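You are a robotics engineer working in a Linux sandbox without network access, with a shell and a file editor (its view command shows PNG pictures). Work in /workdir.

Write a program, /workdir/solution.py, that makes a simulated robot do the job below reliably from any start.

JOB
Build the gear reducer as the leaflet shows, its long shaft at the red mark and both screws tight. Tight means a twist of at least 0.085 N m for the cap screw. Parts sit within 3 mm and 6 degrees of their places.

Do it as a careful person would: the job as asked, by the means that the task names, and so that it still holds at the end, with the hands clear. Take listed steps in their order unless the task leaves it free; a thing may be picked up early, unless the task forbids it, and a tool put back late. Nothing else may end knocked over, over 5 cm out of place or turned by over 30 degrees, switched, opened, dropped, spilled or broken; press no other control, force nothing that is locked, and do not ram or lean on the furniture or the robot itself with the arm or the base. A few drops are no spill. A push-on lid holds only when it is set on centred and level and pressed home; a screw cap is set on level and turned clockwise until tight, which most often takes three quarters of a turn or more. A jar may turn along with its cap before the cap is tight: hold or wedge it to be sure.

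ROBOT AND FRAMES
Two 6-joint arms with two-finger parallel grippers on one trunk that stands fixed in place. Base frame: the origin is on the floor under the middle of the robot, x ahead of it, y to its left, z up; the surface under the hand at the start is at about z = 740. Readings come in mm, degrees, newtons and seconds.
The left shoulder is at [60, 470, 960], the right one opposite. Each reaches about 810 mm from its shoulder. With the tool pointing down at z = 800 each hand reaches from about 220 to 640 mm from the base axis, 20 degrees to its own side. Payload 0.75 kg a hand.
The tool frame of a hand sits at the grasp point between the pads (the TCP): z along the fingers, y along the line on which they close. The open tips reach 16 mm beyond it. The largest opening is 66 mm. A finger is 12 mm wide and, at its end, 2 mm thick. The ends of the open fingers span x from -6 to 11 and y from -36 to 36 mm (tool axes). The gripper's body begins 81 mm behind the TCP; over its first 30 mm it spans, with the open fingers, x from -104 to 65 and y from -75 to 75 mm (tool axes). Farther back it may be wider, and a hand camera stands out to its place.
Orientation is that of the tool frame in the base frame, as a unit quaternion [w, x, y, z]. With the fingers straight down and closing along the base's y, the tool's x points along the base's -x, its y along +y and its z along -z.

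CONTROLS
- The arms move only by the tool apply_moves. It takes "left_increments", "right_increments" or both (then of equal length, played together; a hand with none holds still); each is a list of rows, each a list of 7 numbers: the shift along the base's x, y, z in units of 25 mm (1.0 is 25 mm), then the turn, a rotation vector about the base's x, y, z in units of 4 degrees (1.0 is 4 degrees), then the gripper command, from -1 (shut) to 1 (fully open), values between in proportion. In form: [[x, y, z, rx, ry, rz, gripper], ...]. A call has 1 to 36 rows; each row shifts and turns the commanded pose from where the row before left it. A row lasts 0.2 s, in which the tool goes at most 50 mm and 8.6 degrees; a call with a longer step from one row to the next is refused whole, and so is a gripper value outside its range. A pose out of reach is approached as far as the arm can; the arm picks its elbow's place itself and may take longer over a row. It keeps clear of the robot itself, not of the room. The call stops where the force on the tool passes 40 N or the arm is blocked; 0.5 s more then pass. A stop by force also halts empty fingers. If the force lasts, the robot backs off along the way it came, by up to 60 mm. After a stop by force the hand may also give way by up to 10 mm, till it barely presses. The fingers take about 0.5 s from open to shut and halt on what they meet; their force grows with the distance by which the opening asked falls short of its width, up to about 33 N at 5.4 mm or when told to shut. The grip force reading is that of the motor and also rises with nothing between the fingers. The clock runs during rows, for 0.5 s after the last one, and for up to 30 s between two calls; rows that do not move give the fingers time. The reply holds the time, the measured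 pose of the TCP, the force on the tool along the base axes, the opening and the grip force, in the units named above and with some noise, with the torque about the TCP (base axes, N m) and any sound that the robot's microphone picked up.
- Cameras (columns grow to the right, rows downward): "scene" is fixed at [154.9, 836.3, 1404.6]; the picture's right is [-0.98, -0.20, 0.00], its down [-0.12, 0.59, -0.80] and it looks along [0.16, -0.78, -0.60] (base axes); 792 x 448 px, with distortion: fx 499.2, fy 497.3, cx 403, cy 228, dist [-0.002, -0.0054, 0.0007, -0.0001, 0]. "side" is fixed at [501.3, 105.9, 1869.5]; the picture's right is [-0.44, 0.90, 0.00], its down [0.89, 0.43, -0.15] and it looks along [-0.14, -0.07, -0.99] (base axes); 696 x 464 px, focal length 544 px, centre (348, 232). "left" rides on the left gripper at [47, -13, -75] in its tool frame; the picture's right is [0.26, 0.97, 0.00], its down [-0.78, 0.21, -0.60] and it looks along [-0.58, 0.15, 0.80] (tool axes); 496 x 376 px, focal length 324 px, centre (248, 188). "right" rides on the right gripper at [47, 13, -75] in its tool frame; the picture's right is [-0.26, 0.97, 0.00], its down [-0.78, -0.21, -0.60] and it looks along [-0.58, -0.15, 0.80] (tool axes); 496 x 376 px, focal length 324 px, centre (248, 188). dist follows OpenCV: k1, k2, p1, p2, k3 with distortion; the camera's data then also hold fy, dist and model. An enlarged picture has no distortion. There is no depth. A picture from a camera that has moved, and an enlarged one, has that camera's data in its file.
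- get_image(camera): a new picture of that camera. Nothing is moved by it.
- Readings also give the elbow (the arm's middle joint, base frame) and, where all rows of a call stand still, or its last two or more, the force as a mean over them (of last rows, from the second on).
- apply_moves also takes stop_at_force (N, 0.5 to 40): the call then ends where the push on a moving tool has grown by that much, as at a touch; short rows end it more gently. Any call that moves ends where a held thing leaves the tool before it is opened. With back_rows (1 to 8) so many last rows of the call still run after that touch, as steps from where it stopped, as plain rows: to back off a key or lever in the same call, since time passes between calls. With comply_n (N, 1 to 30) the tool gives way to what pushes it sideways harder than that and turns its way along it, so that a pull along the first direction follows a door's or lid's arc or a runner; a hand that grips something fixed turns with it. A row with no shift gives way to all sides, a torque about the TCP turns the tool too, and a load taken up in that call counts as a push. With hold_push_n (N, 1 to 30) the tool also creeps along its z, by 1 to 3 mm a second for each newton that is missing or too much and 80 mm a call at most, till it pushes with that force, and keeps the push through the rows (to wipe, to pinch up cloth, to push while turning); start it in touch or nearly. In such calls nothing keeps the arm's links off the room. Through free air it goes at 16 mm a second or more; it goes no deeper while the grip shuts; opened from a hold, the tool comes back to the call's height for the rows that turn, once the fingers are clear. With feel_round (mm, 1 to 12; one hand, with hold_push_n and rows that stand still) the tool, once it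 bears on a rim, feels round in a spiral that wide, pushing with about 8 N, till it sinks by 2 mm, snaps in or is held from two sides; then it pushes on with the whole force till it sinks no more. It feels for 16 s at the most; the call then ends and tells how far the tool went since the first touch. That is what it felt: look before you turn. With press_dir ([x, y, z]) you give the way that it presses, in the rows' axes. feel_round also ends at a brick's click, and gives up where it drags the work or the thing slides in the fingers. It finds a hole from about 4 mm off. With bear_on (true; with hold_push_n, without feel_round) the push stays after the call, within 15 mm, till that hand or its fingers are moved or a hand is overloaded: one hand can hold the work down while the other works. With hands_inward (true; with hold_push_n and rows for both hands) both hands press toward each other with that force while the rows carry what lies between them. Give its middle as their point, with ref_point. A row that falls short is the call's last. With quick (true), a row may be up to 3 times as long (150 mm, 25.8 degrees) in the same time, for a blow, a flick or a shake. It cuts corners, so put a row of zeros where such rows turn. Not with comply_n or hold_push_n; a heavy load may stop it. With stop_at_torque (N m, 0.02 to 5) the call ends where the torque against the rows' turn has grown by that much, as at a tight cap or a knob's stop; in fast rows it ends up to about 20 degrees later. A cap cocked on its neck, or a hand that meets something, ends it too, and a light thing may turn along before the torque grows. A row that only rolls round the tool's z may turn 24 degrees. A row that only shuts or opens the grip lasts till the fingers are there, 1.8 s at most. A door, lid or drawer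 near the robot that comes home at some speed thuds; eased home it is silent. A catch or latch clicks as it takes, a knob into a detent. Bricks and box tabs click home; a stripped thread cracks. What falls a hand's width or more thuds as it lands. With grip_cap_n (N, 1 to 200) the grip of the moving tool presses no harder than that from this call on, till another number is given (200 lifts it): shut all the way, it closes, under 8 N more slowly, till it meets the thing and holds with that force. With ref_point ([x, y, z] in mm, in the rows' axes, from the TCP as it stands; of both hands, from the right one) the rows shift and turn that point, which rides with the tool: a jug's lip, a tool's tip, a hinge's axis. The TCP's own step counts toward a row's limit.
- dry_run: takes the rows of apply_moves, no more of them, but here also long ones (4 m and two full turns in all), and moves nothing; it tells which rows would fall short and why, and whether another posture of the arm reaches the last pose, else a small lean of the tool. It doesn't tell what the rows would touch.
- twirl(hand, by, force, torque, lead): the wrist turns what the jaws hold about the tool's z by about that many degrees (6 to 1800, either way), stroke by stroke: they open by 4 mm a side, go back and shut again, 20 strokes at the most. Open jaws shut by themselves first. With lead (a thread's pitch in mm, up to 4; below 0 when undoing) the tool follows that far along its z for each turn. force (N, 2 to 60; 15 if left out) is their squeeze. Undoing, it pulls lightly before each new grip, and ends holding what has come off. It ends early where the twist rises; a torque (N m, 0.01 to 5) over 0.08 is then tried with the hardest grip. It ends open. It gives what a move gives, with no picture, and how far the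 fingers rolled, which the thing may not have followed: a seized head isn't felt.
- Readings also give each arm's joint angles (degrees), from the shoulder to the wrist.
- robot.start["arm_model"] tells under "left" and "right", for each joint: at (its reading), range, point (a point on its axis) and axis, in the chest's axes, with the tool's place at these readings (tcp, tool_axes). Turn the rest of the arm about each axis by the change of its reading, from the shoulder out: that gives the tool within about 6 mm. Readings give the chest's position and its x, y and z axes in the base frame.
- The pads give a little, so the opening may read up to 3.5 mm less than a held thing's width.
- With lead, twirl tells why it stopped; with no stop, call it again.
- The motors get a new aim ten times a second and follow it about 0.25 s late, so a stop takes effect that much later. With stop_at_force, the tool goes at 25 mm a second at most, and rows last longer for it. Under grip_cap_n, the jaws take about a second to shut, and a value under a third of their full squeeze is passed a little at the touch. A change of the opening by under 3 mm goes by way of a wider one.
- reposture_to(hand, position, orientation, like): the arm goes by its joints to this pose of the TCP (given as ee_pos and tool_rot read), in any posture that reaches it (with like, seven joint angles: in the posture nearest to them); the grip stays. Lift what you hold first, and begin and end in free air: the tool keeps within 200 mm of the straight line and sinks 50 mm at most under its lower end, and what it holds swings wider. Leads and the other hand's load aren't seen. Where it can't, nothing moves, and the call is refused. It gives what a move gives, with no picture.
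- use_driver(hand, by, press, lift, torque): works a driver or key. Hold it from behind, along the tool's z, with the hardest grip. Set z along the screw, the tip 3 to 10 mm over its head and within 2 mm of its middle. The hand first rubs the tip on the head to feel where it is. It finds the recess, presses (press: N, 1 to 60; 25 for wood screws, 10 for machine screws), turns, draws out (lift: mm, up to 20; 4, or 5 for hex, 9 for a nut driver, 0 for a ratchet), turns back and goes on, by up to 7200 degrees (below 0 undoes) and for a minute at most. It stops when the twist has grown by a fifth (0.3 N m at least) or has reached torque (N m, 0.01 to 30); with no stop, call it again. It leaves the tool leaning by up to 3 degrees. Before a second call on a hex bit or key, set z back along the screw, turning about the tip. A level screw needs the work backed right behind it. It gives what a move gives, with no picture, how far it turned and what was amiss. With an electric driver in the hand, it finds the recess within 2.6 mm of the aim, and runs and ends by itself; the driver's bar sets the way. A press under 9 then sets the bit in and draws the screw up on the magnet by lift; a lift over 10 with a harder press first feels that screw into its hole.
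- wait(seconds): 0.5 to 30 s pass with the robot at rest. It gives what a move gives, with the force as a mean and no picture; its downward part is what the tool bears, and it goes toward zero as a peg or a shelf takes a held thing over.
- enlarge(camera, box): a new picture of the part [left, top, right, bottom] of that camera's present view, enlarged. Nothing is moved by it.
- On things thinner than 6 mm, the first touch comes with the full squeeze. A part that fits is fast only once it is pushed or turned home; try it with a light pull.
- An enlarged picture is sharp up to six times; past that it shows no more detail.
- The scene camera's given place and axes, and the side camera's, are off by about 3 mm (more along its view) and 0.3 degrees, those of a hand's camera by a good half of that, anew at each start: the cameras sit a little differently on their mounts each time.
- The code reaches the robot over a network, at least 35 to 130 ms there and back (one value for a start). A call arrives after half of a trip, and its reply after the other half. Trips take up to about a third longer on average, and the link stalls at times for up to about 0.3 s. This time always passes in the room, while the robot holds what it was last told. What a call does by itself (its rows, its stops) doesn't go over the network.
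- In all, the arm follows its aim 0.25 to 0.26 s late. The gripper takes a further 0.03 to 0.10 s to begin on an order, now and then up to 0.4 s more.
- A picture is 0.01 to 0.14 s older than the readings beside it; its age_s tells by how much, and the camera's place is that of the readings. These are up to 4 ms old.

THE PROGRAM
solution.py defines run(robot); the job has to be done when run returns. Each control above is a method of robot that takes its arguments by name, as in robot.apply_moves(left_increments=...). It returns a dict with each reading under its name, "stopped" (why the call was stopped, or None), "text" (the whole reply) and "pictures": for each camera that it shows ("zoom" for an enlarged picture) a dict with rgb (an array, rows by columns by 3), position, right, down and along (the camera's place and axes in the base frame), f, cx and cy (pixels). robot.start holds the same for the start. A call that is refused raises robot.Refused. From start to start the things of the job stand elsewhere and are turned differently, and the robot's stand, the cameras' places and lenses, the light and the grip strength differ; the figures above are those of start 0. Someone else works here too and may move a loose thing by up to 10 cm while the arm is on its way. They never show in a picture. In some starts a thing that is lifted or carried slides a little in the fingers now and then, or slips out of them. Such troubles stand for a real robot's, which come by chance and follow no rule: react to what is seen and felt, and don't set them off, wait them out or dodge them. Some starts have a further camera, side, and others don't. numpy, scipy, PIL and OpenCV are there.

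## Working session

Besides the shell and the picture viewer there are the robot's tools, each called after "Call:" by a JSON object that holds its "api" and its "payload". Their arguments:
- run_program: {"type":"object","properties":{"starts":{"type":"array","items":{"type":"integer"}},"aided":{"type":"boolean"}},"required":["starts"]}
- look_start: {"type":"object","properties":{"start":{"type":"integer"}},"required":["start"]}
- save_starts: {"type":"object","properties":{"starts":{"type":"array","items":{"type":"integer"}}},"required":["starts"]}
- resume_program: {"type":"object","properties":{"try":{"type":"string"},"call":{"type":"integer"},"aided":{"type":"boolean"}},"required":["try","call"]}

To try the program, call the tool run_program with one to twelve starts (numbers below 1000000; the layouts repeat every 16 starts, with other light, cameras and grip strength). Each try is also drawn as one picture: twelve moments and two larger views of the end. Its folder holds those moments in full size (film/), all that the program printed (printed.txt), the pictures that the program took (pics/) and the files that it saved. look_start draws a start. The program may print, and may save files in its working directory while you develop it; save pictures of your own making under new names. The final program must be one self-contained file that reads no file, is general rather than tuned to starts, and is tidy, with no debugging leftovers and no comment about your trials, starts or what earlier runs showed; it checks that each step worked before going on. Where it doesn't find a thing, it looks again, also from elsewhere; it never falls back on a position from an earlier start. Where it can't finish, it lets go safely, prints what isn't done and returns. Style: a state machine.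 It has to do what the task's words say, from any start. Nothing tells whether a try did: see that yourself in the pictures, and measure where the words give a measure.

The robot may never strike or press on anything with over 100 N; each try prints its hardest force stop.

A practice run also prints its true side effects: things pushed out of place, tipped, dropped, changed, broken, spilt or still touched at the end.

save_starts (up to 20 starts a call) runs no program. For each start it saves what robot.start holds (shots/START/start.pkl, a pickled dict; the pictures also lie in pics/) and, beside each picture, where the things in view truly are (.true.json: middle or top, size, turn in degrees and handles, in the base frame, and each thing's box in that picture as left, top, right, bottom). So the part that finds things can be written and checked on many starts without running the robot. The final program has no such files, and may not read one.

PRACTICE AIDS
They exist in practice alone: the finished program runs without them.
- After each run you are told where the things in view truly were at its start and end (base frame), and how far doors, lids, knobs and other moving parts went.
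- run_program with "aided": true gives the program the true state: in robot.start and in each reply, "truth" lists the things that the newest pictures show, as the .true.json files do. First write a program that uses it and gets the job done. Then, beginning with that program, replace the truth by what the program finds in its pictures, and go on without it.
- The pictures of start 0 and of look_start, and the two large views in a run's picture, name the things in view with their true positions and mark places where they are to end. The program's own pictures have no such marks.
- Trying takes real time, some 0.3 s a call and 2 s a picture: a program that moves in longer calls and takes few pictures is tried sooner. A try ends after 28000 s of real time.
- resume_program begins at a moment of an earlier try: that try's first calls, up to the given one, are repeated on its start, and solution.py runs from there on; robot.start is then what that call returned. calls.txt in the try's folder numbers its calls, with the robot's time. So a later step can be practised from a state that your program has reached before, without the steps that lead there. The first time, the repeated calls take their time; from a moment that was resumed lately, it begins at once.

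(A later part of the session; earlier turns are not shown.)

```bash
cd /workdir; cat src/80_job.py
```

```text
# ---------------------------------------------------------------- the job, as a state machine

SETBACKS_PER_STEP = 14
JAMS_PER_GRIP = 4
TIGHT = 0.095  # N m; a little more than the job asks
STROKE_OPENING = 19.0


def spread_out(arm, tools, count):
    """Some of the tool poses that differ much in the arm's posture, in the order of a short tour."""
    postures = arm.joints(tools) * [2, 2, 2, 1, 1, 0.6]
    apart = norm(postures[:, None] - postures, axis=2)
    chosen = [tools[:, 2, 3].argmax()]
    while len(chosen) < min(count, len(tools)):
        chosen.append(apart[:, chosen].min(1).argmax())
    tour = [chosen.pop(0)]
    while chosen:
        tour.append(chosen.pop(apart[tour[-1], chosen].argmin()))
    return tools[tour]


class Job:
    """Each state is a method that does one thing, checks it and returns the next state. A setback leads to recover."""

    def __init__(self, robot):
        self.robot, self.bench = robot, Bench(robot)
        self.reducer = self.bench.reducer
        self.steps = leaflet()  # those that are still to be done
        self.undone = []        # those that were passed over
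        self.arm = self.bench.arms[0]
        self.leg = self.turn = self.placed = self.strokes = None
        self.trouble = self.lost_at = None
        self.calibrated = False
        self.setbacks = self.jams = 0

    def run(self):
        state = self.find_base
        while state:
            say("--", state.__name__, self.arm.side[0], self.steps and self.step.shape.name, "t", self.robot.t, "call", self.robot.calls)  #dev
            try:
                state = state()
            except (Setback, self.robot.Refused, ValueError) as trouble:
                if isinstance(trouble, ValueError): say(traceback.format_exc())  #dev
                state = self.after(trouble, self.recover)

    def after(self, trouble, state):
        """Counts a setback; the state is the one to go on with, unless there have been too many."""
        say("!!!!", repr(trouble))  #dev
        self.trouble = trouble
        self.setbacks += 1
        return state if self.setbacks <= SETBACKS_PER_STEP else self.give_up

    @property
    def step(self):
        return self.steps[0]

    def missing(self):
        """The shapes that are still needed and whose place isn't known."""
        needed = Counter(step.shape for step in self.steps if isinstance(step, Step))
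        needed.subtract([thing.shape for thing in self.bench.things] + [self.arm.load])
        if not len(self.bench.area):
            stands = [shape for shape in (RACK, TOOL_BLOCK) if not self.bench.all_of(shape)]
            return [shape for shape in +needed if shape.paint != "odd"] + stands
        return list(+needed)

    def goal(self):
        """The pose in which the load is to be seated."""
        return self.step.pose(self.reducer) @ spin(self.turn)

    def step_done(self):
        self.steps.pop(0)
        self.setbacks = self.jams = 0
        return self.plan

    # ---- getting to know the bench

    def find_base(self):
        bench = self.bench

        def missing():
            return [] if self.reducer in bench.things else [BASE]

        for arm in bench.arms:
            if arm not in bench.fingers:
                bench.measure_fingers(arm, self.robot.start["pictures"][arm.side])
            if missing():
                notice(bench, arm, missing)
        search(bench, missing, np.array([450.0, 0.0]))
        if missing():
            raise Setback("the base is nowhere to be seen")
        return self.calibrate

    def calibrate(self):
        """Looks at the base from several sides with each arm, to learn where the hands truly are."""
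        bench, sightings, left_over = self.bench, [], np.inf
        for number, arm in enumerate(bench.arms):
            bench.make_way_for(arm)
            tools = bench.viewpoints(arm, self.reducer.pose[:3, 3] + [0, 0, 30], (250, 320, 400), (-10, 5, 20, 35),
                                     (-40, -20, 0, 20, 40), (-15, 0, 15), 40)
            seen = 0
            for tool in spread_out(arm, tools[tools[:, 2, 3] > bench.table + 170], 6):
                bench.travel(arm, tool)
                view = bench.look(arm, surroundings(self.reducer, 10 if seen > 1 else 45))
                match = fit(view, BASE, self.reducer.pose @ spin(np.arange(-6, 7, 3)), LOOSELY, 20 if seen > 1 else 60)
                for _ in range(2):
                    match = fit(view, BASE, match.pose, LOOSELY)
                if match.quality > 0.55:
                    sightings.append((number, arm.joints(view.tool), inv(view.T) @ match.pose, match.weights([0.12] * 3 + [0.6] * 3)))
                    left_over, seen = bench.calibrate(sightings), seen + 1
                say("  calib", match.quality, match.count, left_over, show("calib", view, (BASE, match.pose, ())))  #dev
            if seen < 4 or left_over > 1.2:
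                for other in bench.arms:
                    other.errors[:6] = other.errors[12:] = 0
                bench.things, bench.table = [], TABLE
                raise Setback("the pictures of the base don't agree")
        say("  errors", *[arm.errors for arm in bench.arms], bench.table, self.reducer.pose[:3, 3], yaw_of(self.reducer.pose))  #dev
        self.calibrated = True
        return self.take_stock

    def take_stock(self):
        bench = self.bench
        search(bench, self.missing, self.lost_at)
        self.lost_at = None
        if not len(bench.area) and (not self.missing() or self.setbacks):
            bench.area = np.vstack([thing.pose[:2, 3] for thing in bench.things] + [surroundings(self.reducer, 0)[:, :2]])
        say("  stock", [shape.name for shape in self.missing()])  #dev
        if not len(bench.area) or self.step.shape in self.missing() and not bench.all_of(self.step.shape):
            raise Setback("not found: " + ", ".join(shape.name for shape in self.missing()))
        return self.plan

    # ---- fetching a part

    def plan(self):
        if not self.steps:
            return self.finish
        if isinstance(self.step, Tightening):
            return self.reach_screw
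        if self.lost_at is not None or not len(self.bench.area) or not self.bench.all_of(self.step.shape):
            return self.take_stock
        self.leg = best_leg(self.bench, self.step)
        if not self.leg:
            raise Lost(self.step.shape, self.bench.all_of(self.step.shape)[0].pose[:3, 3], "can't be reached")
        say("===== leg", self.step.shape.name, self.leg.arm.side, self.leg.cost, "pitch", self.leg.pitch, self.leg.heading, self.leg.thing.pose[:3, 3], self.leg.spot is not None and self.leg.spot[:2, 3])  #dev
        self.arm, self.jams = self.leg.arm, 0
        return self.approach

    def approach(self):
        """Goes over the thing and looks whether it is still there."""
        bench, arm, leg, thing = self.bench, self.arm, self.leg, self.leg.thing
        shape, before = thing.shape, thing.pose
        bench.make_way_for(arm)
        arm.grip = min(shape.width + 2 * GAP, MAX_OPENING)
        bench.travel(arm, shift(z=overhang(thing) + 25) @ leg.tool())
        inspect(bench, arm, thing)
        turned = yaw_of(inv(before) @ thing.pose)
        turned -= wrap(turned, shape.grips) if is_upright(before) else 0
        leg.heading -= turned
        if norm(to_twist(inv(before) @ thing.pose @ spin(-turned))) > 8:
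            return self.after("the %s has moved" % shape.name, self.plan)
        return self.grasp

    def grasp(self):
        bench, arm, thing, tool = self.bench, self.arm, self.leg.thing, self.leg.tool()
        shape = thing.shape
        above = shift(z=overhang(thing) + 8) @ tool
        if norm(above[:3, 3] - arm.tool()[:3, 3]) > 40:
            bench.travel(arm, shift(z=17) @ above)
        arm.settle(above, 2.5)
        arm.line(tool, 10)
        arm.settle(tool, 1.2)
        miss = to_twist(inv(tool) @ arm.tool())  #dev
        arm.set_grip(0)
        say("  grasp", miss, arm.opening())  #dev
        bench.things.remove(thing)
        if not shape.width - 4.5 < arm.opening() < shape.width + 2:
            bench.mishaps.append(tool)
            arm.set_grip(shape.width + 2 * GAP)
            arm.lift(overhang(thing) + 10, 6)
            raise Lost(shape, thing.pose[:3, 3], "wasn't caught")
        arm.load, arm.in_hand = shape, squared(shape, inv(arm.tool()) @ thing.pose)
        off = inv(self.step.pose(self.reducer)) @ thing.pose
        if shape.on_shaft and norm(off[:2, 3]) < 5 and tilt_of(off) < 6 and off[2, 3] < self.step.entry + 3 and self.setbacks < 5:
            self.turn, self.leg.spot = yaw_of(off), None
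            return self.insert
        return self.lift_out

    def lift_out(self):
        """Lifts the load clear of what it stands in or beside."""
        arm, foot = self.arm, self.arm.held().pose[:3, 3]
        clear, place = self.bench.support(foot + [0, 0, 200]), self.step.pose(self.reducer)[:3, 3]
        if norm((foot - place)[:2]) < 15:
            clear = max(clear, place[2] + self.step.entry)
        if arm.lift(12, 4) or arm.lift(max(clear - foot[2], 18), 10):
            raise Setback("the %s doesn't come up" % arm.load.name)
        return self.present if self.leg.spot is None else self.set_down

    def set_down(self):
        """Puts the load on a free part of the table, to take it again with another grip or hand."""
        bench, arm, shape = self.bench, self.arm, self.arm.load
        for _ in range(4):
            P = aim_at_table(bench, arm, self.leg.spot)
            if P is None:
                raise Setback("there is no room for the " + shape.name)
            bench.travel(arm, shift(z=60) @ P @ inv(arm.in_hand))
            sight_load(bench, arm)
            notice(bench, arm, self.missing)
            if room_at(bench, shape, P[:3, 3]) > 10 and np.isfinite(strain(arm, P @ inv(arm.in_hand), 0)):
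                break
            self.leg.spot = None
        arm.line(shift(z=7) @ P @ inv(arm.in_hand), 10)
        sight_load(bench, arm)
        tool = P @ inv(arm.in_hand)
        arm.settle(shift(z=3) @ tool, 0.8)
        arm.line(shift(z=0.3) @ tool, 1.5)
        thing = self.let_go()
        say("  stood", to_twist(inv(P) @ thing.pose))  #dev
        thing.pose = upright([*thing.pose[:2, 3], bench.table], yaw_of(thing.pose)) if is_upright(P) else P
        bench.things.append(thing)
        inspect(bench, arm, thing)
        return self.plan

    def let_go(self):
        """Opens the fingers and draws them off upward; gives the thing as it was held last."""
        arm, thing = self.arm, self.arm.held()
        arm.load = None
        arm.set_grip(thing.shape.width + 2 * RELEASE_GAP)
        arm.lift(8, 4)
        arm.grip = min(thing.shape.width + 2 * GAP, MAX_OPENING)
        arm.lift(overhang(thing) + 17, 10)
        return thing

    # ---- seating it

    def hover(self):
        step = self.step
        return shift(*step.offset(self.reducer, step.entry), step.entry + HOVER) @ self.goal() @ inv(self.arm.in_hand)

    def entrance(self):
        return self.goal()[:3, 3] + [0, 0, self.step.entry]

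    def present(self):
        """Brings the load high over the reducer, and looks whether that still stands where it did."""
        bench, arm = self.bench, self.arm
        self.turn = aim_at_place(bench, arm, self.step)
        if self.turn is None:
            return self.set_aside
        mates = self.step.mates(self.reducer.shape)
        bench.travel(arm, vantage(bench, arm, self.hover(), self.entrance(), mates))
        sight_load(bench, arm)
        looker = arm if sight_base(bench, arm, self.entrance(), wide=True) else find_reducer(bench, arm)
        for mate in mates:
            sight_part(bench, looker, mate)
        return self.line_up

    def line_up(self):
        bench, arm = self.bench, self.arm
        self.turn = aim_at_place(bench, arm, self.step)
        if self.turn is None:
            return self.set_aside
        bench.make_way_for(arm)
        bench.travel(arm, self.hover())
        sight_load(bench, arm)
        sight_base(bench, arm, self.entrance())
        return self.insert

    def insert(self):
        bench, arm = self.bench, self.arm
        fitting = Fitting(bench, arm, self.step, self.goal())
        fitting.run()
        sight_load(bench, arm)
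        say("  inserted", fitting.where())  #dev
        if not fitting.is_past(self.step.hold + 0.5):
            raise Jam("the %s hangs %.0f mm above its place" % (arm.load.name, fitting.height()))
        return self.release

    def release(self):
        self.placed = self.let_go()
        return self.check

    def check(self):
        """Looks whether the thing sits in its place; if it doesn't, it counts as a loose thing again."""
        bench, thing, mates = self.bench, self.placed, self.step.mates(self.reducer.shape)
        if thing.shape.bore:  # the shaft has turned along with the gear
            mates[0].pose = upright(mates[0].pose[:3, 3], yaw_of(inv(self.reducer.pose) @ thing.pose))
        if check_seated(bench, self.arm, self.step, thing):
            self.reducer.shape.things.append(Thing(thing.shape, inv(self.reducer.pose) @ thing.pose))
            return self.step_done()
        bench.things.append(thing)
        for mate in mates:
            sight_part(bench, self.arm, mate)
        raise Setback("the %s doesn't sit in its place" % thing.shape.name)

    def set_aside(self):
        """Gives up the present grip."""
        self.leg.spot = None
        return self.after("the %s can't be seated with this grip" % self.arm.load.name, self.set_down)

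    # ---- the screws

    def screw(self):
        return next(thing for thing in self.reducer.shape.things
                    if thing.shape is SCREW and abs(thing.pose[0, 3] - self.step.along) < 30)

    def on_head(self, height, heading):
        """The tool on the screw's head, or that far above."""
        head = carry(self.reducer.pose @ self.screw().pose, [[0, 0, SCREW.pinch]])[0]
        return hand_pose(head + np.multiply.outer(height, [0, 0, 1]), heading, self.strokes.pitch)

    def reach_screw(self):
        bench, screw = self.bench, self.screw()
        screw.pose[:2, 3] = self.step.along, 0
        head = carry(self.reducer.pose @ screw.pose, [[0, 0, SCREW.pinch]])[0]
        self.strokes = stroke_plan(bench, head)
        if not self.strokes:
            raise Setback("no hand reaches the screw")
        self.arm, first = self.strokes.arm, self.strokes.first
        say("===== strokes", self.arm.side, self.strokes.pitch, first, self.strokes.last)  #dev
        bench.make_way_for(self.arm)
        self.arm.grip = STROKE_OPENING
        bench.travel(self.arm, vantage(bench, self.arm, self.on_head(0, first), head))
        if not sight_base(bench, self.arm, head, wide=True):
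            find_reducer(bench, self.arm)
        bench.make_way_for(self.arm)
        self.arm.grip = STROKE_OPENING
        bench.travel(self.arm, self.on_head(15, first))
        sight_part(bench, self.arm, screw)
        self.arm.line(self.on_head(3, first), 7)
        return self.stroke

    def stroke(self):
        """Turns the screw by its head as far as the wrist goes, or till the twist has grown to that of a tight screw."""
        arm, screw, step, strokes = self.arm, self.screw(), self.step, self.strokes
        sight_part(self.bench, arm, screw)
        arm.settle(self.on_head(0.5, strokes.first), 1.2)
        arm.set_grip(0)
        if arm.opening() < SCREW.width - 3:
            raise Setback("the screw's head wasn't caught")
        headings, standing_out = np.linspace(strokes.first, strokes.last, 14), max(screw.pose[2, 3] - SCREW_SEAT, 0)
        tools = self.on_head(-np.minimum((strokes.first - headings) / 360, standing_out), headings)
        stopped = arm.follow(arm.joints(tools[1:]), 45, 15, free=False, quick=True, stop_at_torque=TIGHT)
        reached = headings.mean() + wrap(yaw_of(arm.tool() @ pose(DOWN)) - headings.mean())
        step.turned += strokes.first - reached
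        step.stops += bool(stopped and "torque" in stopped and (standing_out < 3.5 or step.turned > 360 * THREAD))
        say("  stroke", step.turned, strokes.first - reached, arm.opening(), arm.force(), arm.reply[arm.side + "_moment"], stopped)  #dev
        arm.set_grip(STROKE_OPENING)
        if step.stops >= 2 or step.turned > 360 * (THREAD + 4):
            return self.leave_screw
        arm.follow(arm.joints(self.on_head(1.5, np.linspace(reached, strokes.first, 14)[1:])), 45, 15, quick=True)
        return self.stroke

    def leave_screw(self):
        self.arm.lift(25, 8)
        self.screw().pose[:2, 3] = self.step.along, 0
        if not self.step.stops:
            self.undone.append(self.step)
        return self.step_done()

    # ---- trouble, and the end

    def recover(self):
        """Gets the hand clear, and goes on with the load if there is one."""
        arm, trouble = self.arm, self.trouble
        if isinstance(trouble, Lost):
            self.lost_at = trouble.point
        if not self.calibrated:
            return self.find_base
        if not isinstance(trouble, Lost):
            self.bench.mishaps.append(arm.tool())
        if not arm.load:
            if arm.grip < 1:
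                arm.set_grip(arm.opening() + 2 * GAP)
            arm.lift(40, 6)
            return self.plan
        if not isinstance(trouble, Jam):
            arm.lift(30, 6)
            return self.present if self.leg.spot is None and self.setbacks % 3 else self.set_aside
        arm.lift(6, 3, free=False)
        arm.lift(max(self.hover()[2, 3] - arm.tool()[2, 3], 10), 7)
        self.jams += 1
        return self.present if self.jams < JAMS_PER_GRIP else self.set_aside

    def give_up(self):
        print("Giving up:", self.trouble)
        try:
            if self.arm.load:
                self.leg.spot = None
                self.arm.lift(100, 7)
                self.set_down()
        except (Setback, self.robot.Refused) as trouble:
            print("While letting go:", trouble)
        return self.finish

    def finish(self):
        for arm in self.bench.arms:
            try:
                if not arm.load:
                    arm.set_grip(max(arm.grip, arm.opening() + 2 * GAP))
                self.bench.park(arm)
            except (Setback, self.robot.Refused) as trouble:
                print("While drawing back:", trouble)
        if self.undone or self.steps:
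            return print("Not done:", (self.undone + self.steps)[0], "and", len(self.undone + self.steps) - 1, "more")  #dev
            print("Not done:", "; ".join(map(str, self.undone + self.steps)))
        else:
            print("The reducer is built and both screws are tight.")


def run(robot):
    robot = Counted(robot)  #dev
    return dev_run(Job(robot))  #dev
    Job(robot).run()
```

```bash
cd /workdir; cat dev/t_full.py dev/rp.py dev/lg.sh dev/mk.sh dev/ov.py dev/sub.py; ls runs/023_start160
```

```text
DROPS = {170: ((0, 3, 6, 9), "blue bearing long small"), 171: ((0, 3, 6, 13, 14, 15, 18), "bridge screw hand"), 172: ((1, 4, 7, 10, 2, 5, 8), "green short large stepped")}
def dev_setup(job, n):
    plan, first, recover, lift_out, give_up = job.plan, [True], job.recover, job.lift_out, job.give_up
    keep, names = DROPS.get(n, (None, "")); names = names.split()
    def wrapped():
        if first and keep:
            job.steps = [job.steps[k] for k in keep]
            if n == 172: job.steps[3].catches = job.steps[3].catches[:2]
        first.clear()
        if job.robot.t > 2300: return job.finish
        return plan()
    def limited():
        if job.robot.t > 2300 or job.setbacks > 6: return skip
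        return recover()
    def skip():
        give_up()
        if not keep or job.robot.t > 2300 or job.arm.load: return job.finish
        job.undone.append(job.step); job.lost_at = None; return job.step_done()
    def dropping():
        state = lift_out(); arm = job.arm; name = arm.load.name.split()[0]
        if name in names:
            names.remove(name); arm.lift(25, 10); say("DROP", name, arm.held().pose[:3, 3]); arm.set_grip(arm.load.width + 8); arm.set_grip(0)
        return state
    for f, name in ((wrapped, "plan"), (limited, "recover"), (skip, "give_up"), (dropping, "lift_out")):
        f.__name__ = name; setattr(job, name, f)
"""replay helpers: state(run, picture number) -> bench, arm, view, snap"""
exec(open('/workdir/dev/lib.py').read())
import functools
SHAPES={s.name:s for s in list(globals().values()) if isinstance(s,Shape)}
def folder(run): return sorted(glob.glob('/workdir/runs/'+str(run).replace(':','*_start') if ':' in str(run) else f'/workdir/runs/*_start{run}'))[-1]
@functools.lru_cache(40)
def log(run): return pickle.load(open(folder(run)+'/log.pkl','rb'))
def text(run): return [l.rstrip() for l in open(folder(run)+'/log.txt') if 'joints allow' not in l or '|' in l]
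def picture(run,n):
    F=sorted([f for f in glob.glob(f'{folder(run)}/pics/*.png') if '/000_' not in f],key=lambda f:int(f.split('/')[-1].split('_')[0]));N=list(log(run)['snaps']);assert len(F)==len(N),(len(F),len(N));f=F[N.index(n)];d=json.load(open(f[:-4]+'.json'));d['rgb']=cv2.imread(f)[:,:,::-1].copy();return d
@functools.lru_cache(40)
def start_of(n): return pickle.load(open(f'/workdir/shots/{n%16}/start.pkl','rb'))
class FakeRobot:
    def __init__(s,n): s.start=start_of(n)
def state(run,n):
    S=log(run)['snaps'][n];b=Bench(FakeRobot(int(folder(run).split('start')[-1])));arm=b.arms[S['side']=='right'];arm.errors,arm.mount=S['errors'],S['mount']
    b.table=S['table'];b.reducer.pose=S['base'].copy();b.things=[b.reducer if k=='base' else Thing(SHAPES[k],T.copy()) for k,T in S['things']];b.reducer.shape.things=[Thing(SHAPES[k],T.copy()) for k,T in S['seated']]
    pic=picture(run,n);tool=arm.at(arm.inverse(camera_pose(pic)@inv(arm.mount)));arm.opening=lambda:S['opening'];arm.tool=lambda:tool;arm.load=SHAPES.get(S['load']);arm.in_hand=S['in_hand']
    v=b.view_from(arm,tool,pic);b.look=lambda *a,**k:b.view_from(arm,tool,pic);return b,arm,v,S
def truth(S,word=''):
    T=S['truth'] or [];T=T['things'] if isinstance(T,dict) else T;return [t for t in T if word in t['name']]
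VERB=[1]
def say(*a):
    if VERB[0]: print(*[round(float(x),2) if isinstance(x,(float,np.floating)) else x for x in a])
SHOWN=[]
def show(tag,v,*items): SHOWN.append((tag,v,items));return ''
snapshot=truth_near=lambda *a:''
def draw(run,n,plain=False,s=1.0):
    b,arm,v,S=state(run,n);im=cv2.resize((255*(v.rgb/255)**.8).astype(np.uint8),None,fx=s,fy=s,interpolation=cv2.INTER_CUBIC);tags=''
    for tag,items in S.get('shown',[]):
        tags+=' '+tag
        for name,asm,T in [] if plain else items:
            m=b.reducer.shape if asm else SHAPES[name];others=(arm.held().bodies() if arm.load else []) if asm else [] if tag not in('check','inspect') else b.reducer.bodies()
            im=overlay(v,m,T,others,s,im)
    cv2.putText(im,f'{run} p{n}{tags}',(4,im.shape[0]-8),0,.55,(255,255,0),2);return im
#!/bin/bash
# lg.sh start from,to  -> compact log
f=$(ls -d /workdir/runs/*_start$1 | tail -1)/log.txt
sed -n "${2:-1,\$}p" $f | grep -v 'calib\|^-- \(approach\|grasp\|present\|line_up\|insert\|release\|check\|plan\|lift\|recover\|stroke\)' | sed 's/stopped in row [0-9]* ([a-z]* hand): //; s/; the commanded pose is now the measured one//; s/-0\. /0 /g; s/-0\.]/0]/g; s/\([0-9]\)\.\([] ,]\)/\1\2/g; s/\([0-9]\)\.0\([], )]\)/\1\2/g; s/^ *//; s/out of reach, approached as far as the arm can/REACH/; s/ \[p\([0-9]*\)\]/ p\1/' | cut -c1-${3:-170}
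#!/bin/bash
# usage: dev/mk.sh test_file [max src number]   -> solution.py = src + test
cd /workdir; python3 - "$@" <<'P'
import sys,glob
parts=[open(f).read() for f in sorted(glob.glob('src/*.py'))]
if len(sys.argv)>1: parts+=[open(f).read() for f in sys.argv[1:]]
open('solution.py','w').write(''.join(parts))
P
python3 -m py_compile solution.py
"""ov.py [-p] cols scale run:pic,pic run:pic ... -> /tmp/a.png"""
exec(open('/workdir/dev/rp.py').read());a=sys.argv[1:];plain=a[0]=='-p';a=a[plain:]
ims=[draw(x.rsplit(':',1)[0],int(n),plain) for x in a[2:] for n in x.rsplit(':',1)[1].split(',')];mont(ims,int(a[0]),'/tmp/a.png',float(a[1]))
def sub(p,*pairs):
    s=open(p).read()
    for a,b in pairs:
        assert s.count(a)==1,(p,a,s.count(a));s=s.replace(a,b)
    open(p,'w').write(s)
def part(p,a,b):
    s=open(p).read();i=s.index(a);return s[i:s.index(b,i)]
calls.txt
film.png
log.pkl
log.txt
printed.txt
solution.py
```

```bash
cd /workdir; for s in 160 161 163 164; do echo "== $s"; dev/lg.sh $s | grep -n 'leg .*housing\|corner\|!!!!\|seated' | head -52 | cut -c1-120; done | head -190
```

```text
== 160
27:===== leg blue housing left 0.82 pitch 0 280 [338.5 261.6 740 ] False
34:corner [1 1] [-0.1 0.1 0.2 -0.4 -0.2 0.2] [0.5 -0.7 1.2]
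35:corner [1 1] [-0.1 0.2 -0.6 -5.6 -5.7 -0.9] [-4.8 1.8 2.2]
36:corner [1 1] [-0.2 0.2 0.1 -3.4 -5.3 1.6] [-0.5 -2.6 7 ]
38:cornered [0.4 -0.5 0.2 0.7 -0.8 -0.2]
41:seated 1 86 | 0.87 92 [-0.1 -0.2 0.2 0.5 0.3 0.2] | 0.88 93 [-0.1 -0.2 0.2 0.5 0.3 0.2] p93 [([400, 108, 765], -2, 0)
42:===== leg green housing left 1.97 pitch 0 320 [248.5 299.7 740 ] False
49:corner [-1 1] [0.1 -0.3 -0.2 1.2 0 1 ] [0.1 -0.5 1.2]
50:corner [-1 1] [-0.5 -0.4 0.1 4 -3.9 1.2] [7.9 -9.6 -3.4]
51:corner [-1 1] [-0.2 -0.5 0.3 1.3 -2.4 6.7] [-4.8 6.4 6.9]
53:cornered [-0.1 -0.8 -0.1 -2.5 1.7 4.4]
54:corner [1 1] [0 0 0 -0.4 -0.3 0.8] [0.4 -0.1 1.4]
55:corner [1 1] [-0.2 0.1 -0.5 -3.7 -4.6 0.3] [-5.5 2.9 0.3]
56:corner [1 1] [-0.4 -0.1 -0.2 -3 -4.1 3.2] [-1.7 1.1 5.9]
58:cornered [-0.5 0 -0.2 1 -0.2 0.8]
61:seated 0.86 101 | 0.88 98 [0 -0.4 0.1 0.6 0.2 0 ] | 0.87 97 [0 -0.4 0.1 0.6 0.2 0 ] p123 [([397, 48, 764], 178, 0)]
62:===== leg blue housing left 4.83 pitch 15 110 [278 376.6 740 ] False
69:corner [1 1] [0 0.1 0.1 -0.1 0.8 0.3] [0.1 -1.1 1.3]
70:corner [1 1] [-0.2 0.1 0.5 -4.2 -2.9 -0.8] [-2.9 6 1 ]
71:corner [1 1] [0 0.5 0.4 -4.8 -2.4 2.3] [4.8 -5.2 0.5]
73:cornered [0 -0.3 -0.1 0.5 -1.5 -0.1]
76:seated 0.89 80 | 0.87 80 [0 0.1 0 -0.5 0.6 0.2] | 0.87 80 [0 0.1 0 -0.5 0.6 0.2] p147 [([395, -13, 765], -2, 0)]
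89:seated 0.52 109 | 0.66 71 [0.1 -0.3 0 -0.1 0.1 0.3] | 0.66 71 [0.1 -0.4 0 -0.1 0.1 0.2] p172 [([399, 107, 774], 33, 0
104:seated 0.7 156 | 0.7 76 [-0.1 0.2 0 -0.5 0.4 0.6] | 0.7 76 [-0.5 0.9 0 -0.7 0.3 0.9] p201 [([397, 48, 774], -175, 0)
119:seated 0.7 122 | 0.61 66 [-0.3 -0.4 0 -0.2 -0.4 0.8] | 0.61 66 [-0.3 -0.5 0 -0.2 -0.4 0.8] p231 [([395, -13, 774], -
133:seated 0.56 193 | 0.73 88 [0.1 0.3 1.4 0.3 1.2 1.6] | 0.78 94 [0.3 0.2 2.6 0.3 0.9 3.1] p258 [([400, 107, 813], -130
152:seated 0.67 203 | 0.7 62 [-0.3 -0.1 3 -0.2 0.3 0.8] | 0.72 64 [0 -0.2 6 -0.2 -0.1 2.8] p288 [([398, 47, 804], -139, 
166:seated 0.61 91 | 0.59 63 [-0.1 0.7 5.6 0.3 -0.5 1.6] | 0.62 66 [0.3 0.6 3.8 0.2 -0.5 2.6] p313 [([395, -13, 804], -1
185:seated 0.72 78 | 0.56 35 [-0.6 -2 -0.2 -0.1 -1.1 -0.4] | 0.69 43 [-2.1 -2.3 -0.8 -0.1 -1.3 -0.1] p347 [([400, 106, 7
202:seated 0.85 52 | 0.81 72 [1.2 -0.3 0.1 1.6 2.2 -0.8] | 0.83 74 [1.3 -0.3 0.2 1.6 2.2 -0.8] p379 [([398, 48, 794], 10
220:seated 0.98 50 | 0.82 68 [0.4 0.3 1.3 0.2 -0.4 -0.1] | 0.81 68 [0.4 0.4 1.3 0.2 -0.4 -0.1] p407 [([397, 47, 794], 10
249:seated 0.33 18 | 0.93 95 [0.2 0.2 0.1 -0.5 -3.7 4 ] | 0.92 94 [0.2 0.2 0.2 -0.5 -3.7 4 ] p456 [([396, -12, 816], 70,
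250:seated 0.46 79 | 0.95 148 [0.1 0 0 -0.9 -2.6 3.3] | 0.95 148 [0.1 0.1 0 -1 -2.7 3.5] p458 [([396, -12, 816], 70, 0)]
253:!!!! Setback("the large gear doesn't sit in its place")
265:seated 0.2 2 | 0.85 86 [0.4 0.3 0.2 -1.8 -3.1 3.9] | 0.84 85 [0.6 0.4 0.3 -1.8 -3.2 3.9] p477 [([396, -12, 816], 70,
266:seated 0.52 88 | 0.95 147 [0.1 -0.2 1.1 0.8 0.6 0.5] | 0.95 147 [0.1 -0.2 1.1 0.8 0.6 0.5] p479 [([396, -12, 816], 7
289:seated 0 0 | 0.92 85 [0.8 0.1 0.1 -0.2 2.1 -3.1] | 0.92 85 [0.8 0.1 0.1 -0.2 2 -3.2] p518 [([398, 48, 837], -94, 0)]
335:seated 0.58 30 | 0.78 36 [-0.5 0.1 0 1.1 -0.6 -3.6] | 0.83 38 [0.6 -0.6 0 2.5 0.6 -5.6] p613 []
358:seated 0.51 19 | 0.78 36 [0.4 0 0 0.1 0.3 -1 ] | 0.78 36 [1.3 -0.2 0 0.3 1 -1.2] p663 []
434:seated 0.73 35 | 0.62 33 [-0.8 -0.8 0 -0.9 0.3 -1.6] | 0.6 32 [-0.9 -1 0 -0.9 0.3 -1.6] p850 [([400, 107, 859], 135,
== 161
26:===== leg blue housing left 10.48 pitch 45 130 [484.2 229.7 739.6] False
33:corner [1 1] [-0.1 0 0.1 0.1 -0.8 -0.2] [-5.1 6.3 1.7]
34:corner [1 1] [-0.1 0.1 0.5 -5.5 -4.9 -0.5] [-4 6.2 2.5]
35:corner [1 1] [0.4 0.6 0.4 -5.6 -2.5 3.3] [-3.9 4.6 2.5]
37:cornered [-0.4 -0.7 1.6 1.7 -1.6 0.8]
40:seated 0.86 50 | 0.95 73 [-0.1 0.1 -0.6 -0.5 0.4 -0.2] | 0.95 73 [-0.1 0.1 -0.5 -0.5 0.4 -0.2] p111 [([565, -31, 765]
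41:===== leg green housing left 8.57 pitch 0 300 [351.3 444.1 739.6] [450 175]
44:!!!! Lost("the green housing isn't where it was")
49:===== leg green housing left 8.43 pitch 0 290 [354.6 348.1 739.6] [450 175]
57:===== leg green housing left 5.63 pitch 30 320 [450.2 174.1 739.6] False
64:corner [-1 -1] [-0.1 -0.1 0.2 0.8 -0.1 0.4] [0.9 -1.3 3 ]
65:corner [-1 -1] [0.3 -0.1 0.5 4.7 5.6 0.4] [3.3 0 -2 ]
66:corner [-1 -1] [0 -0.5 0.3 4.9 3.5 3.4] [-4.7 6.6 4.1]
68:cornered [0.2 -0.5 0.5 0.8 -0.4 1 ]
71:seated 0.62 73 | 0.72 59 [-0.6 -0.8 -0.9 -0.4 1.6 1.1] | 0.7 57 [-0.6 -0.3 -1.7 -1 1.9 1.7] p164 [([565, 29, 764], 0,
72:===== leg blue housing left 8.38 pitch -30 10 [447.2 370.5 739.6] False
79:corner [1 -1] [0.1 0.3 -0.2 -1 0.2 1.9] [-3.1 2.9 0.8]
80:corner [1 -1] [0.8 1 -0.1 -3 5.6 4.4] [12 -10.6 -4.4]
81:corner [1 -1] [0.5 0.5 -0.2 -2.5 1.1 8.8] [-6.4 6.4 5.6]
83:cornered [0.1 -5.1 -1.5 -0.2 3.1 6.4]
84:corner [1 1] [0 0.1 -0.2 0.2 0.7 -0.3] [-5 3.8 1.4]
85:corner [1 1] [-0.1 0.2 0.4 -4.4 -3.4 2.3] [-6 7.3 0.6]
86:corner [1 1] [-0.3 0.2 -0.2 -4.3 -3.3 3 ] [6.1 -3.3 -2.6]
88:cornered [0.2 0.1 -0.1 0.2 -0.8 0.5]
91:seated 0.57 64 | 0.31 41 [-1.1 -0.2 0.2 0.3 0.4 0.8] | 0.47 60 [-9.3 0.3 -0.6 0.2 -4.2 2.4] p197 [([565, 89, 765], 18
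92:seated 0.5 109 | 0.77 80 [-0.2 0.2 0.2 -0.2 -0.2 -0.7] | 0.63 79 [-0.1 0.3 0.3 -0.5 0 -1.2] p199 [([565, 89, 765], 18
100:!!!! "the bearing can't be seated with this grip"
120:seated 0.56 54 | 0.67 72 [0.5 -0.6 0 -1.8 -3.4 1.1] | 0.7 76 [0.2 -0.6 0 -1.9 -3.8 1.4] p250 [([564, -31, 774], 158,
121:seated 0.41 66 | 0.71 77 [0.9 -1.1 0 -1.5 -3.2 0.3] | 0.76 82 [1 -1.4 0 -1.8 -3.6 0.7] p252 [([564, -31, 774], 158, 
123:!!!! Setback("the bearing doesn't sit in its place")
127:!!!! Lost("the bearing wasn't caught")
134:!!!! 'the bearing has moved'
138:!!!! Lost("the bearing wasn't caught")
146:!!!! 'the bearing has moved'
150:!!!! Lost("the bearing wasn't caught")
== 163
27:===== leg blue housing left 7.14 pitch 30 0 [360.2 127.6 738.7] False
34:corner [-1 -1] [0 0.2 -0.1 -0.8 -0.1 0.2] [-3.1 3.3 3.7]
35:corner [-1 -1] [0.1 -0.3 0.4 4.2 4.5 0.3] [7.1 -6.5 -3.5]
36:corner [-1 -1] [0.2 -0.8 0.2 4.1 3.5 3.2] [-2.2 3.4 2.4]
38:cornered [0.1 -0.7 0.1 -0.2 -0.4 0.8]
41:seated 1 43 | 0.95 73 [0.1 -0.1 0.1 0.3 -0.4 -0.1] | 0.95 73 [0.2 -0.1 0.1 0.3 -0.4 -0.1] p90 [([536, 52, 765], -14, 
42:===== leg green housing left 6.35 pitch 30 310 [500.5 408.4 738.7] False
49:corner [-1 -1] [0 -0.3 0.3 0.5 1.5 0.4] [-5.1 5.7 2.4]
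50:corner [-1 -1] [0.1 -0.5 0.5 3.9 4.3 1 ] [7.2 -5.6 -3 ]
51:corner [-1 -1] [-0.1 -0.7 0.2 1.6 -1.1 7.4] [-4.8 5.4 4.1]
53:cornered [-0.3 -0.6 0.1 -3.6 -4.4 4.9]
54:corner [-1 1] [0 -0.3 0.1 0.9 -0.6 1.5] [-2.6 2.5 1.8]
55:corner [-1 1] [-0.3 -0.6 0.1 2.8 -3.7 3.6] [9.7 -9.9 -3.6]
56:corner [-1 1] [-0.7 -0.9 0.2 4.3 -3.2 9.6] [-3.4 3 4.2]
58:cornered [-3.5 -2.1 -0.1 1 -0.3 7.1]
59:corner [1 1] [-0.1 -0.3 -0.1 0.4 0.4 0.4] [0.9 -0.7 2.9]
60:corner [1 1] [-0.1 0.3 -0.4 -3.5 -6.5 0.2] [-10.5 8.1 3 ]
61:corner [1 1] [-0.8 0.5 0.3 -3 -6.4 5.8] [0.3 -1.2 4.3]
63:cornered [-2.5 -0.1 0.4 0.3 -2.6 3.5]
64:!!!! Setback('the left hand met something on its way')
69:corner [-1 1] [-0.4 -0.5 0 1.6 -2.2 1.4] [-5.5 4.1 0.8]
70:corner [-1 1] [-0.7 -0.9 -0.2 2.7 -4.2 3.5] [8.8 -10.6 -3.1]
71:corner [-1 1] [-0.7 -0.6 0.1 2.6 -4 6.5] [-4.6 4 2.5]
73:cornered [-4.5 -2.2 0.1 -0.8 -0.8 4 ]
74:corner [-1 -1] [-0.8 -0.8 -0.1 2.7 -2 5.2] [-1.6 1.7 0.3]
75:corner [-1 -1] [-0.3 -0.6 0.1 3.9 1.1 4.7] [7.1 -8 0.8]
76:corner [-1 -1] [-0.7 -0.7 0 1.8 -2.1 7.6] [-5.3 5.3 3.4]
78:cornered [-0.8 -0.5 -0.3 -3.7 -5.3 5.2]
79:!!!! Setback('the left hand met something on its way')
81:!!!! "the green housing can't be seated with this grip"
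87:===== leg green housing right 5.8 pitch 30 40 [325 122.9 738.7] False
94:corner [1 -1] [0 0 0.3 -1 -0.3 -0.3] [-4 -3.4 0.7]
95:corner [1 -1] [0.1 0.3 0.7 -4.6 3.1 0.2] [5.9 6 -3.5]
96:corner [1 -1] [0.7 -0.2 0.1 1.5 2.3 6.5] [-5.1 -6.9 3.2]
98:cornered [0.6 -0.3 0.1 4.9 -3 4 ]
99:corner [-1 -1] [0.3 0.1 0.1 -1.3 -1 0.3] [-2.2 -2.8 2.1]
100:corner [-1 -1] [0.7 -0.4 0.2 3.1 2.8 3.3] [7.7 8.8 -4.2]
101:corner [-1 -1] [0.8 -0.8 0.4 1.3 2.3 8.3] [-4.1 -5.6 5.7]
103:cornered [1.9 -3.1 0.5 -2.4 -0.5 5.8]
104:corner [-1 1] [0 0 0.5 -0.3 1.3 0.5] [-5.2 -5.7 2 ]
105:corner [-1 1] [-0.6 0 0.2 6 -4.2 -0.7] [-7.9 -11 3.4]
106:corner [-1 1] [-0.3 -0.3 0.3 6.8 -3.8 5.3] [2.4 1.7 2.5]
108:cornered [0 -1 0.6 2.8 -0.5 2.9]
109:corner [1 1] [0.3 -0.3 0 1.5 0.9 2.1] [-6.8 -6.8 0.8]
110:corner [1 1] [0 -0.1 0.1 -4.6 -3.7 1.7] [-8.8 -10.1 3.1]
111:corner [1 1] [0 -0.4 0 -2 -2.1 3.8] [3 1.7 1.9]
113:cornered [-1.7 3.6 0.7 0.4 0.5 2 ]
116:!!!! Jam('the green housing hangs 14 mm above its place')
121:corner [-1 -1] [0.5 -0.3 0.3 1.1 1.7 3.2] [-3.5 -3.8 1.1]
122:corner [-1 -1] [0.5 -0.2 0 2.3 0.9 3.1] [4.6 5.6 -1.5]
123:corner [-1 -1] [1 -0.5 0 2 2.8 8.9] [-4.3 -5.8 5.4]
125:cornered [0.8 -0.6 0 -2.3 -0.7 6.4]
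== 164
28:===== leg blue housing left 2.1 pitch 5 300 [412.8 277.7 739.1] False
35:corner [1 1] [-0.5 -0.3 0.1 0.7 -1.5 0.5] [-5.3 3.4 1 ]
36:corner [1 1] [-0.4 0.1 -0.5 -5.9 -4.5 -0.4] [9.1 -8.6 -3.3]
37:corner [1 1] [-0.5 0 0.1 0.8 -2.5 5.6] [-5.8 4.2 3.8]
39:cornered [-0.5 -0.4 0.2 4 3.1 3.2]
40:corner [-1 -1] [-0.3 0 0.1 0.9 -0.5 1.6] [1.2 -0.6 0.8]
41:corner [-1 -1] [0.2 0.1 0.1 5.1 2.9 1.7] [-5.9 6.3 0.3]
42:corner [-1 -1] [0.2 -0.5 0.3 4.9 2.6 2.3] [7.9 -4.8 -1.9]
44:cornered [0.5 -1 0.5 1.6 -0.9 -0.4]
47:seated 1 89 | 0.85 84 [-0.1 -0.1 -0.1 -0.2 0.3 0.1] | 0.85 84 [0 -0.1 -0.1 -0.2 0.3 0.1] p111 [([536, 123, 765], 20, 
48:===== leg green housing left 3.92 pitch 25 310 [665.3 477.4 739.1] False
55:corner [1 1] [-0.3 0 0 -0.1 -1.2 0.1] [-5.2 3.6 0.6]
56:corner [1 1] [-0.4 0.1 -0.5 -5.4 -3.9 0.3] [7.4 -7.2 -3.7]
57:corner [1 1] [-0.4 -0.1 0.1 2.2 -0.6 6.4] [-2.2 2.8 4.1]
59:cornered [-0.3 -0.2 0.1 4.6 5.4 3.9]
60:corner [-1 -1] [-0.2 -0.1 -0.2 -0.7 0 -0.6] [1.5 -0.9 5.8]
61:corner [-1 -1] [0.5 -0.1 0.4 4.4 4.1 -0.1] [-4.2 5.4 0.6]
62:corner [-1 -1] [0.2 -0.3 0.2 4.4 3.1 2.3] [5.9 -3.1 -1.5]
64:cornered [0.2 -0.1 0.4 0.6 -0.7 -0.2]
67:seated 0.95 99 | 0.91 72 [0.2 -0.1 0.2 -0.2 0.5 0.4] | 0.92 73 [0.3 -0.1 0.3 -0.2 0.5 0.4] p146 [([556, 67, 764], 20,
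68:===== leg blue housing left 7.55 pitch 35 290 [365.7 418.9 739.1] False
75:corner [-1 -1] [-0.4 0.2 0.3 -1.1 0.4 -0.6] [1 -0.8 3 ]
76:corner [-1 -1] [-0.2 0 0.5 5.1 3.5 -0.7] [-3.7 4 2 ]
77:corner [-1 -1] [-0.3 -0.3 0.5 5.4 2.6 2.6] [6.7 -5.1 -0.1]
79:cornered [-0.3 -0.3 -0.3 1.8 -0.8 0.1]
82:seated 0.89 54 | 0.84 73 [0.4 0 0.5 -0.3 0 0 ] | 0.84 73 [0.4 0 0.5 -0.3 0.1 0 ] p173 [([575, 10, 765], -160, 0)]
95:seated 0.73 172 | 0.67 72 [-0.1 -0.3 0 -1.4 0.4 0.7] | 0.71 77 [0.1 -0.5 0 -1.4 0.4 0.8] p198 [([535, 123, 774], -10,
111:seated 0.49 97 | 0.69 74 [-0.2 0 0 0.8 1.5 0.3] | 0.68 73 [-0.2 -0.1 0 0.8 1.6 0.4] p233 [([556, 67, 774], -154, 0)]
125:seated 0.9 78 | 0.56 60 [0.1 0.4 0 -1 0 0.7] | 0.56 61 [0.1 0.6 0 -1.2 0 0.8] p258 [([576, 10, 774], 64, 0)]
140:seated 0.58 186 | 0.71 76 [0 0.1 -3.2 -0.2 -0.5 0.3] | 0.73 79 [0.3 0.1 -2.6 -0.3 -0.5 1 ] p288 [([535, 123, 813], -
154:seated 0.56 126 | 0.83 54 [-1.5 0.5 7.1 -1.9 -3.7 3.9] | 0.89 56 [-1.3 0.6 6.2 -2.2 -4.1 4.8] p315 [([557, 67, 804],
155:seated 0.53 199 | 0.79 53 [0.1 0 -1.7 2 0 -0.4] | 0.78 51 [0.3 -0.8 7.2 7.8 0.7 -4.1] p317 [([557, 67, 804], -101, 0
168:seated 1 20 | 0.81 55 [1.3 -0.4 0.5 1.1 1.3 1 ] | 0.8 53 [1.5 -1.1 0 2 1.5 1.1] p342 [([575, 10, 804], -80, 0)]
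195:seated 0.57 117 | 0.85 60 [0.5 -0.3 -0.5 -1.8 0.9 -0.3] | 0.85 60 [0.5 -0.3 -0.5 -1.8 0.9 -0.3] p399 [([534, 123, 79
227:seated 0.72 29 | 0.91 78 [0.1 0.2 -0.3 -1.8 5 2.8] | 0.91 78 [0.1 0.2 -0.3 -1.8 5 2.9] p471 [([556, 65, 794], -38, 0
228:seated 0.61 132 | 0.88 117 [0.2 -0.2 -0.3 -0.7 -0.9 0.7] | 0.88 117 [0.2 -0.2 -0.3 -0.7 -0.9 0.7] p473 [([556, 65, 7
253:seated 0.71 75 | 0.78 51 [-1.4 0.4 0.3 -1.4 3.2 1.9] | 0.8 52 [-1.4 0.4 0.3 -1.4 3.2 1.9] p531 [([555, 66, 816], -37
273:seated 0.66 57 | 0.85 66 [0.3 -0.9 0.6 -0.3 -0.7 -0.7] | 0.85 66 [0.3 -0.9 0.6 -0.2 -0.7 -0.7] p574 [([575, 9, 816],
297:seated 0 0 | 0.83 81 [-0.2 0.1 0 -0.8 -0.6 4.3] | 0.9 88 [1.3 -0.1 0 -0.2 -0.2 5 ] p612 [([558, 63, 837], -72, 0)]
298:seated 0.58 28 | 0.86 120 [-0.6 0.1 -0.1 -1.2 -1.2 4.3] | 0.89 124 [0.9 -0.4 0.1 1.7 -0.6 6.8] p614 [([558, 63, 837]
302:!!!! Setback("the bridge bar doesn't sit in its place")
314:seated 0 0 | 0.84 82 [-0.3 0.1 0 -1.4 -0.3 4.2] | 0.87 85 [1.6 -0.3 0.2 -0.4 0.2 5.4] p635 [([557, 62, 837], -72, 0)
315:seated 0.61 39 | 0.84 118 [-0.1 -0.3 -2.1 -1.3 0.3 2.2] | 0.89 125 [0.8 -0.5 -2.1 -0.1 0.5 3.2] p637 [([557, 62, 837
352:!!!! Jam('the screw hangs 29 mm above its place')
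384:!!!! Jam('the screw hangs 18 mm above its place')
396:seated 0 0 | 0.94 47 [0.1 -0.2 0 -0.2 0.2 0.2] | 0.94 47 [0.1 -0.3 0 -0.2 0.2 0.2] p799 []
412:seated 0 0 | 0.82 41 [-0.3 0.2 0 -3.4 -1.7 0.8] | 0.84 42 [-0.6 0.3 0 -3.7 -2.2 1.1] p829 []
413:seated 0.96 22 | 0.9 45 [-0.2 0.1 0 -1.6 -1.9 0.1] | 0.87 48 [0.3 -1 0 -0.9 -1.5 0.2] p831 []
522:!!!! Setback("the screw's head wasn't caught")
561:!!!! Setback("the screw's head wasn't caught")
```

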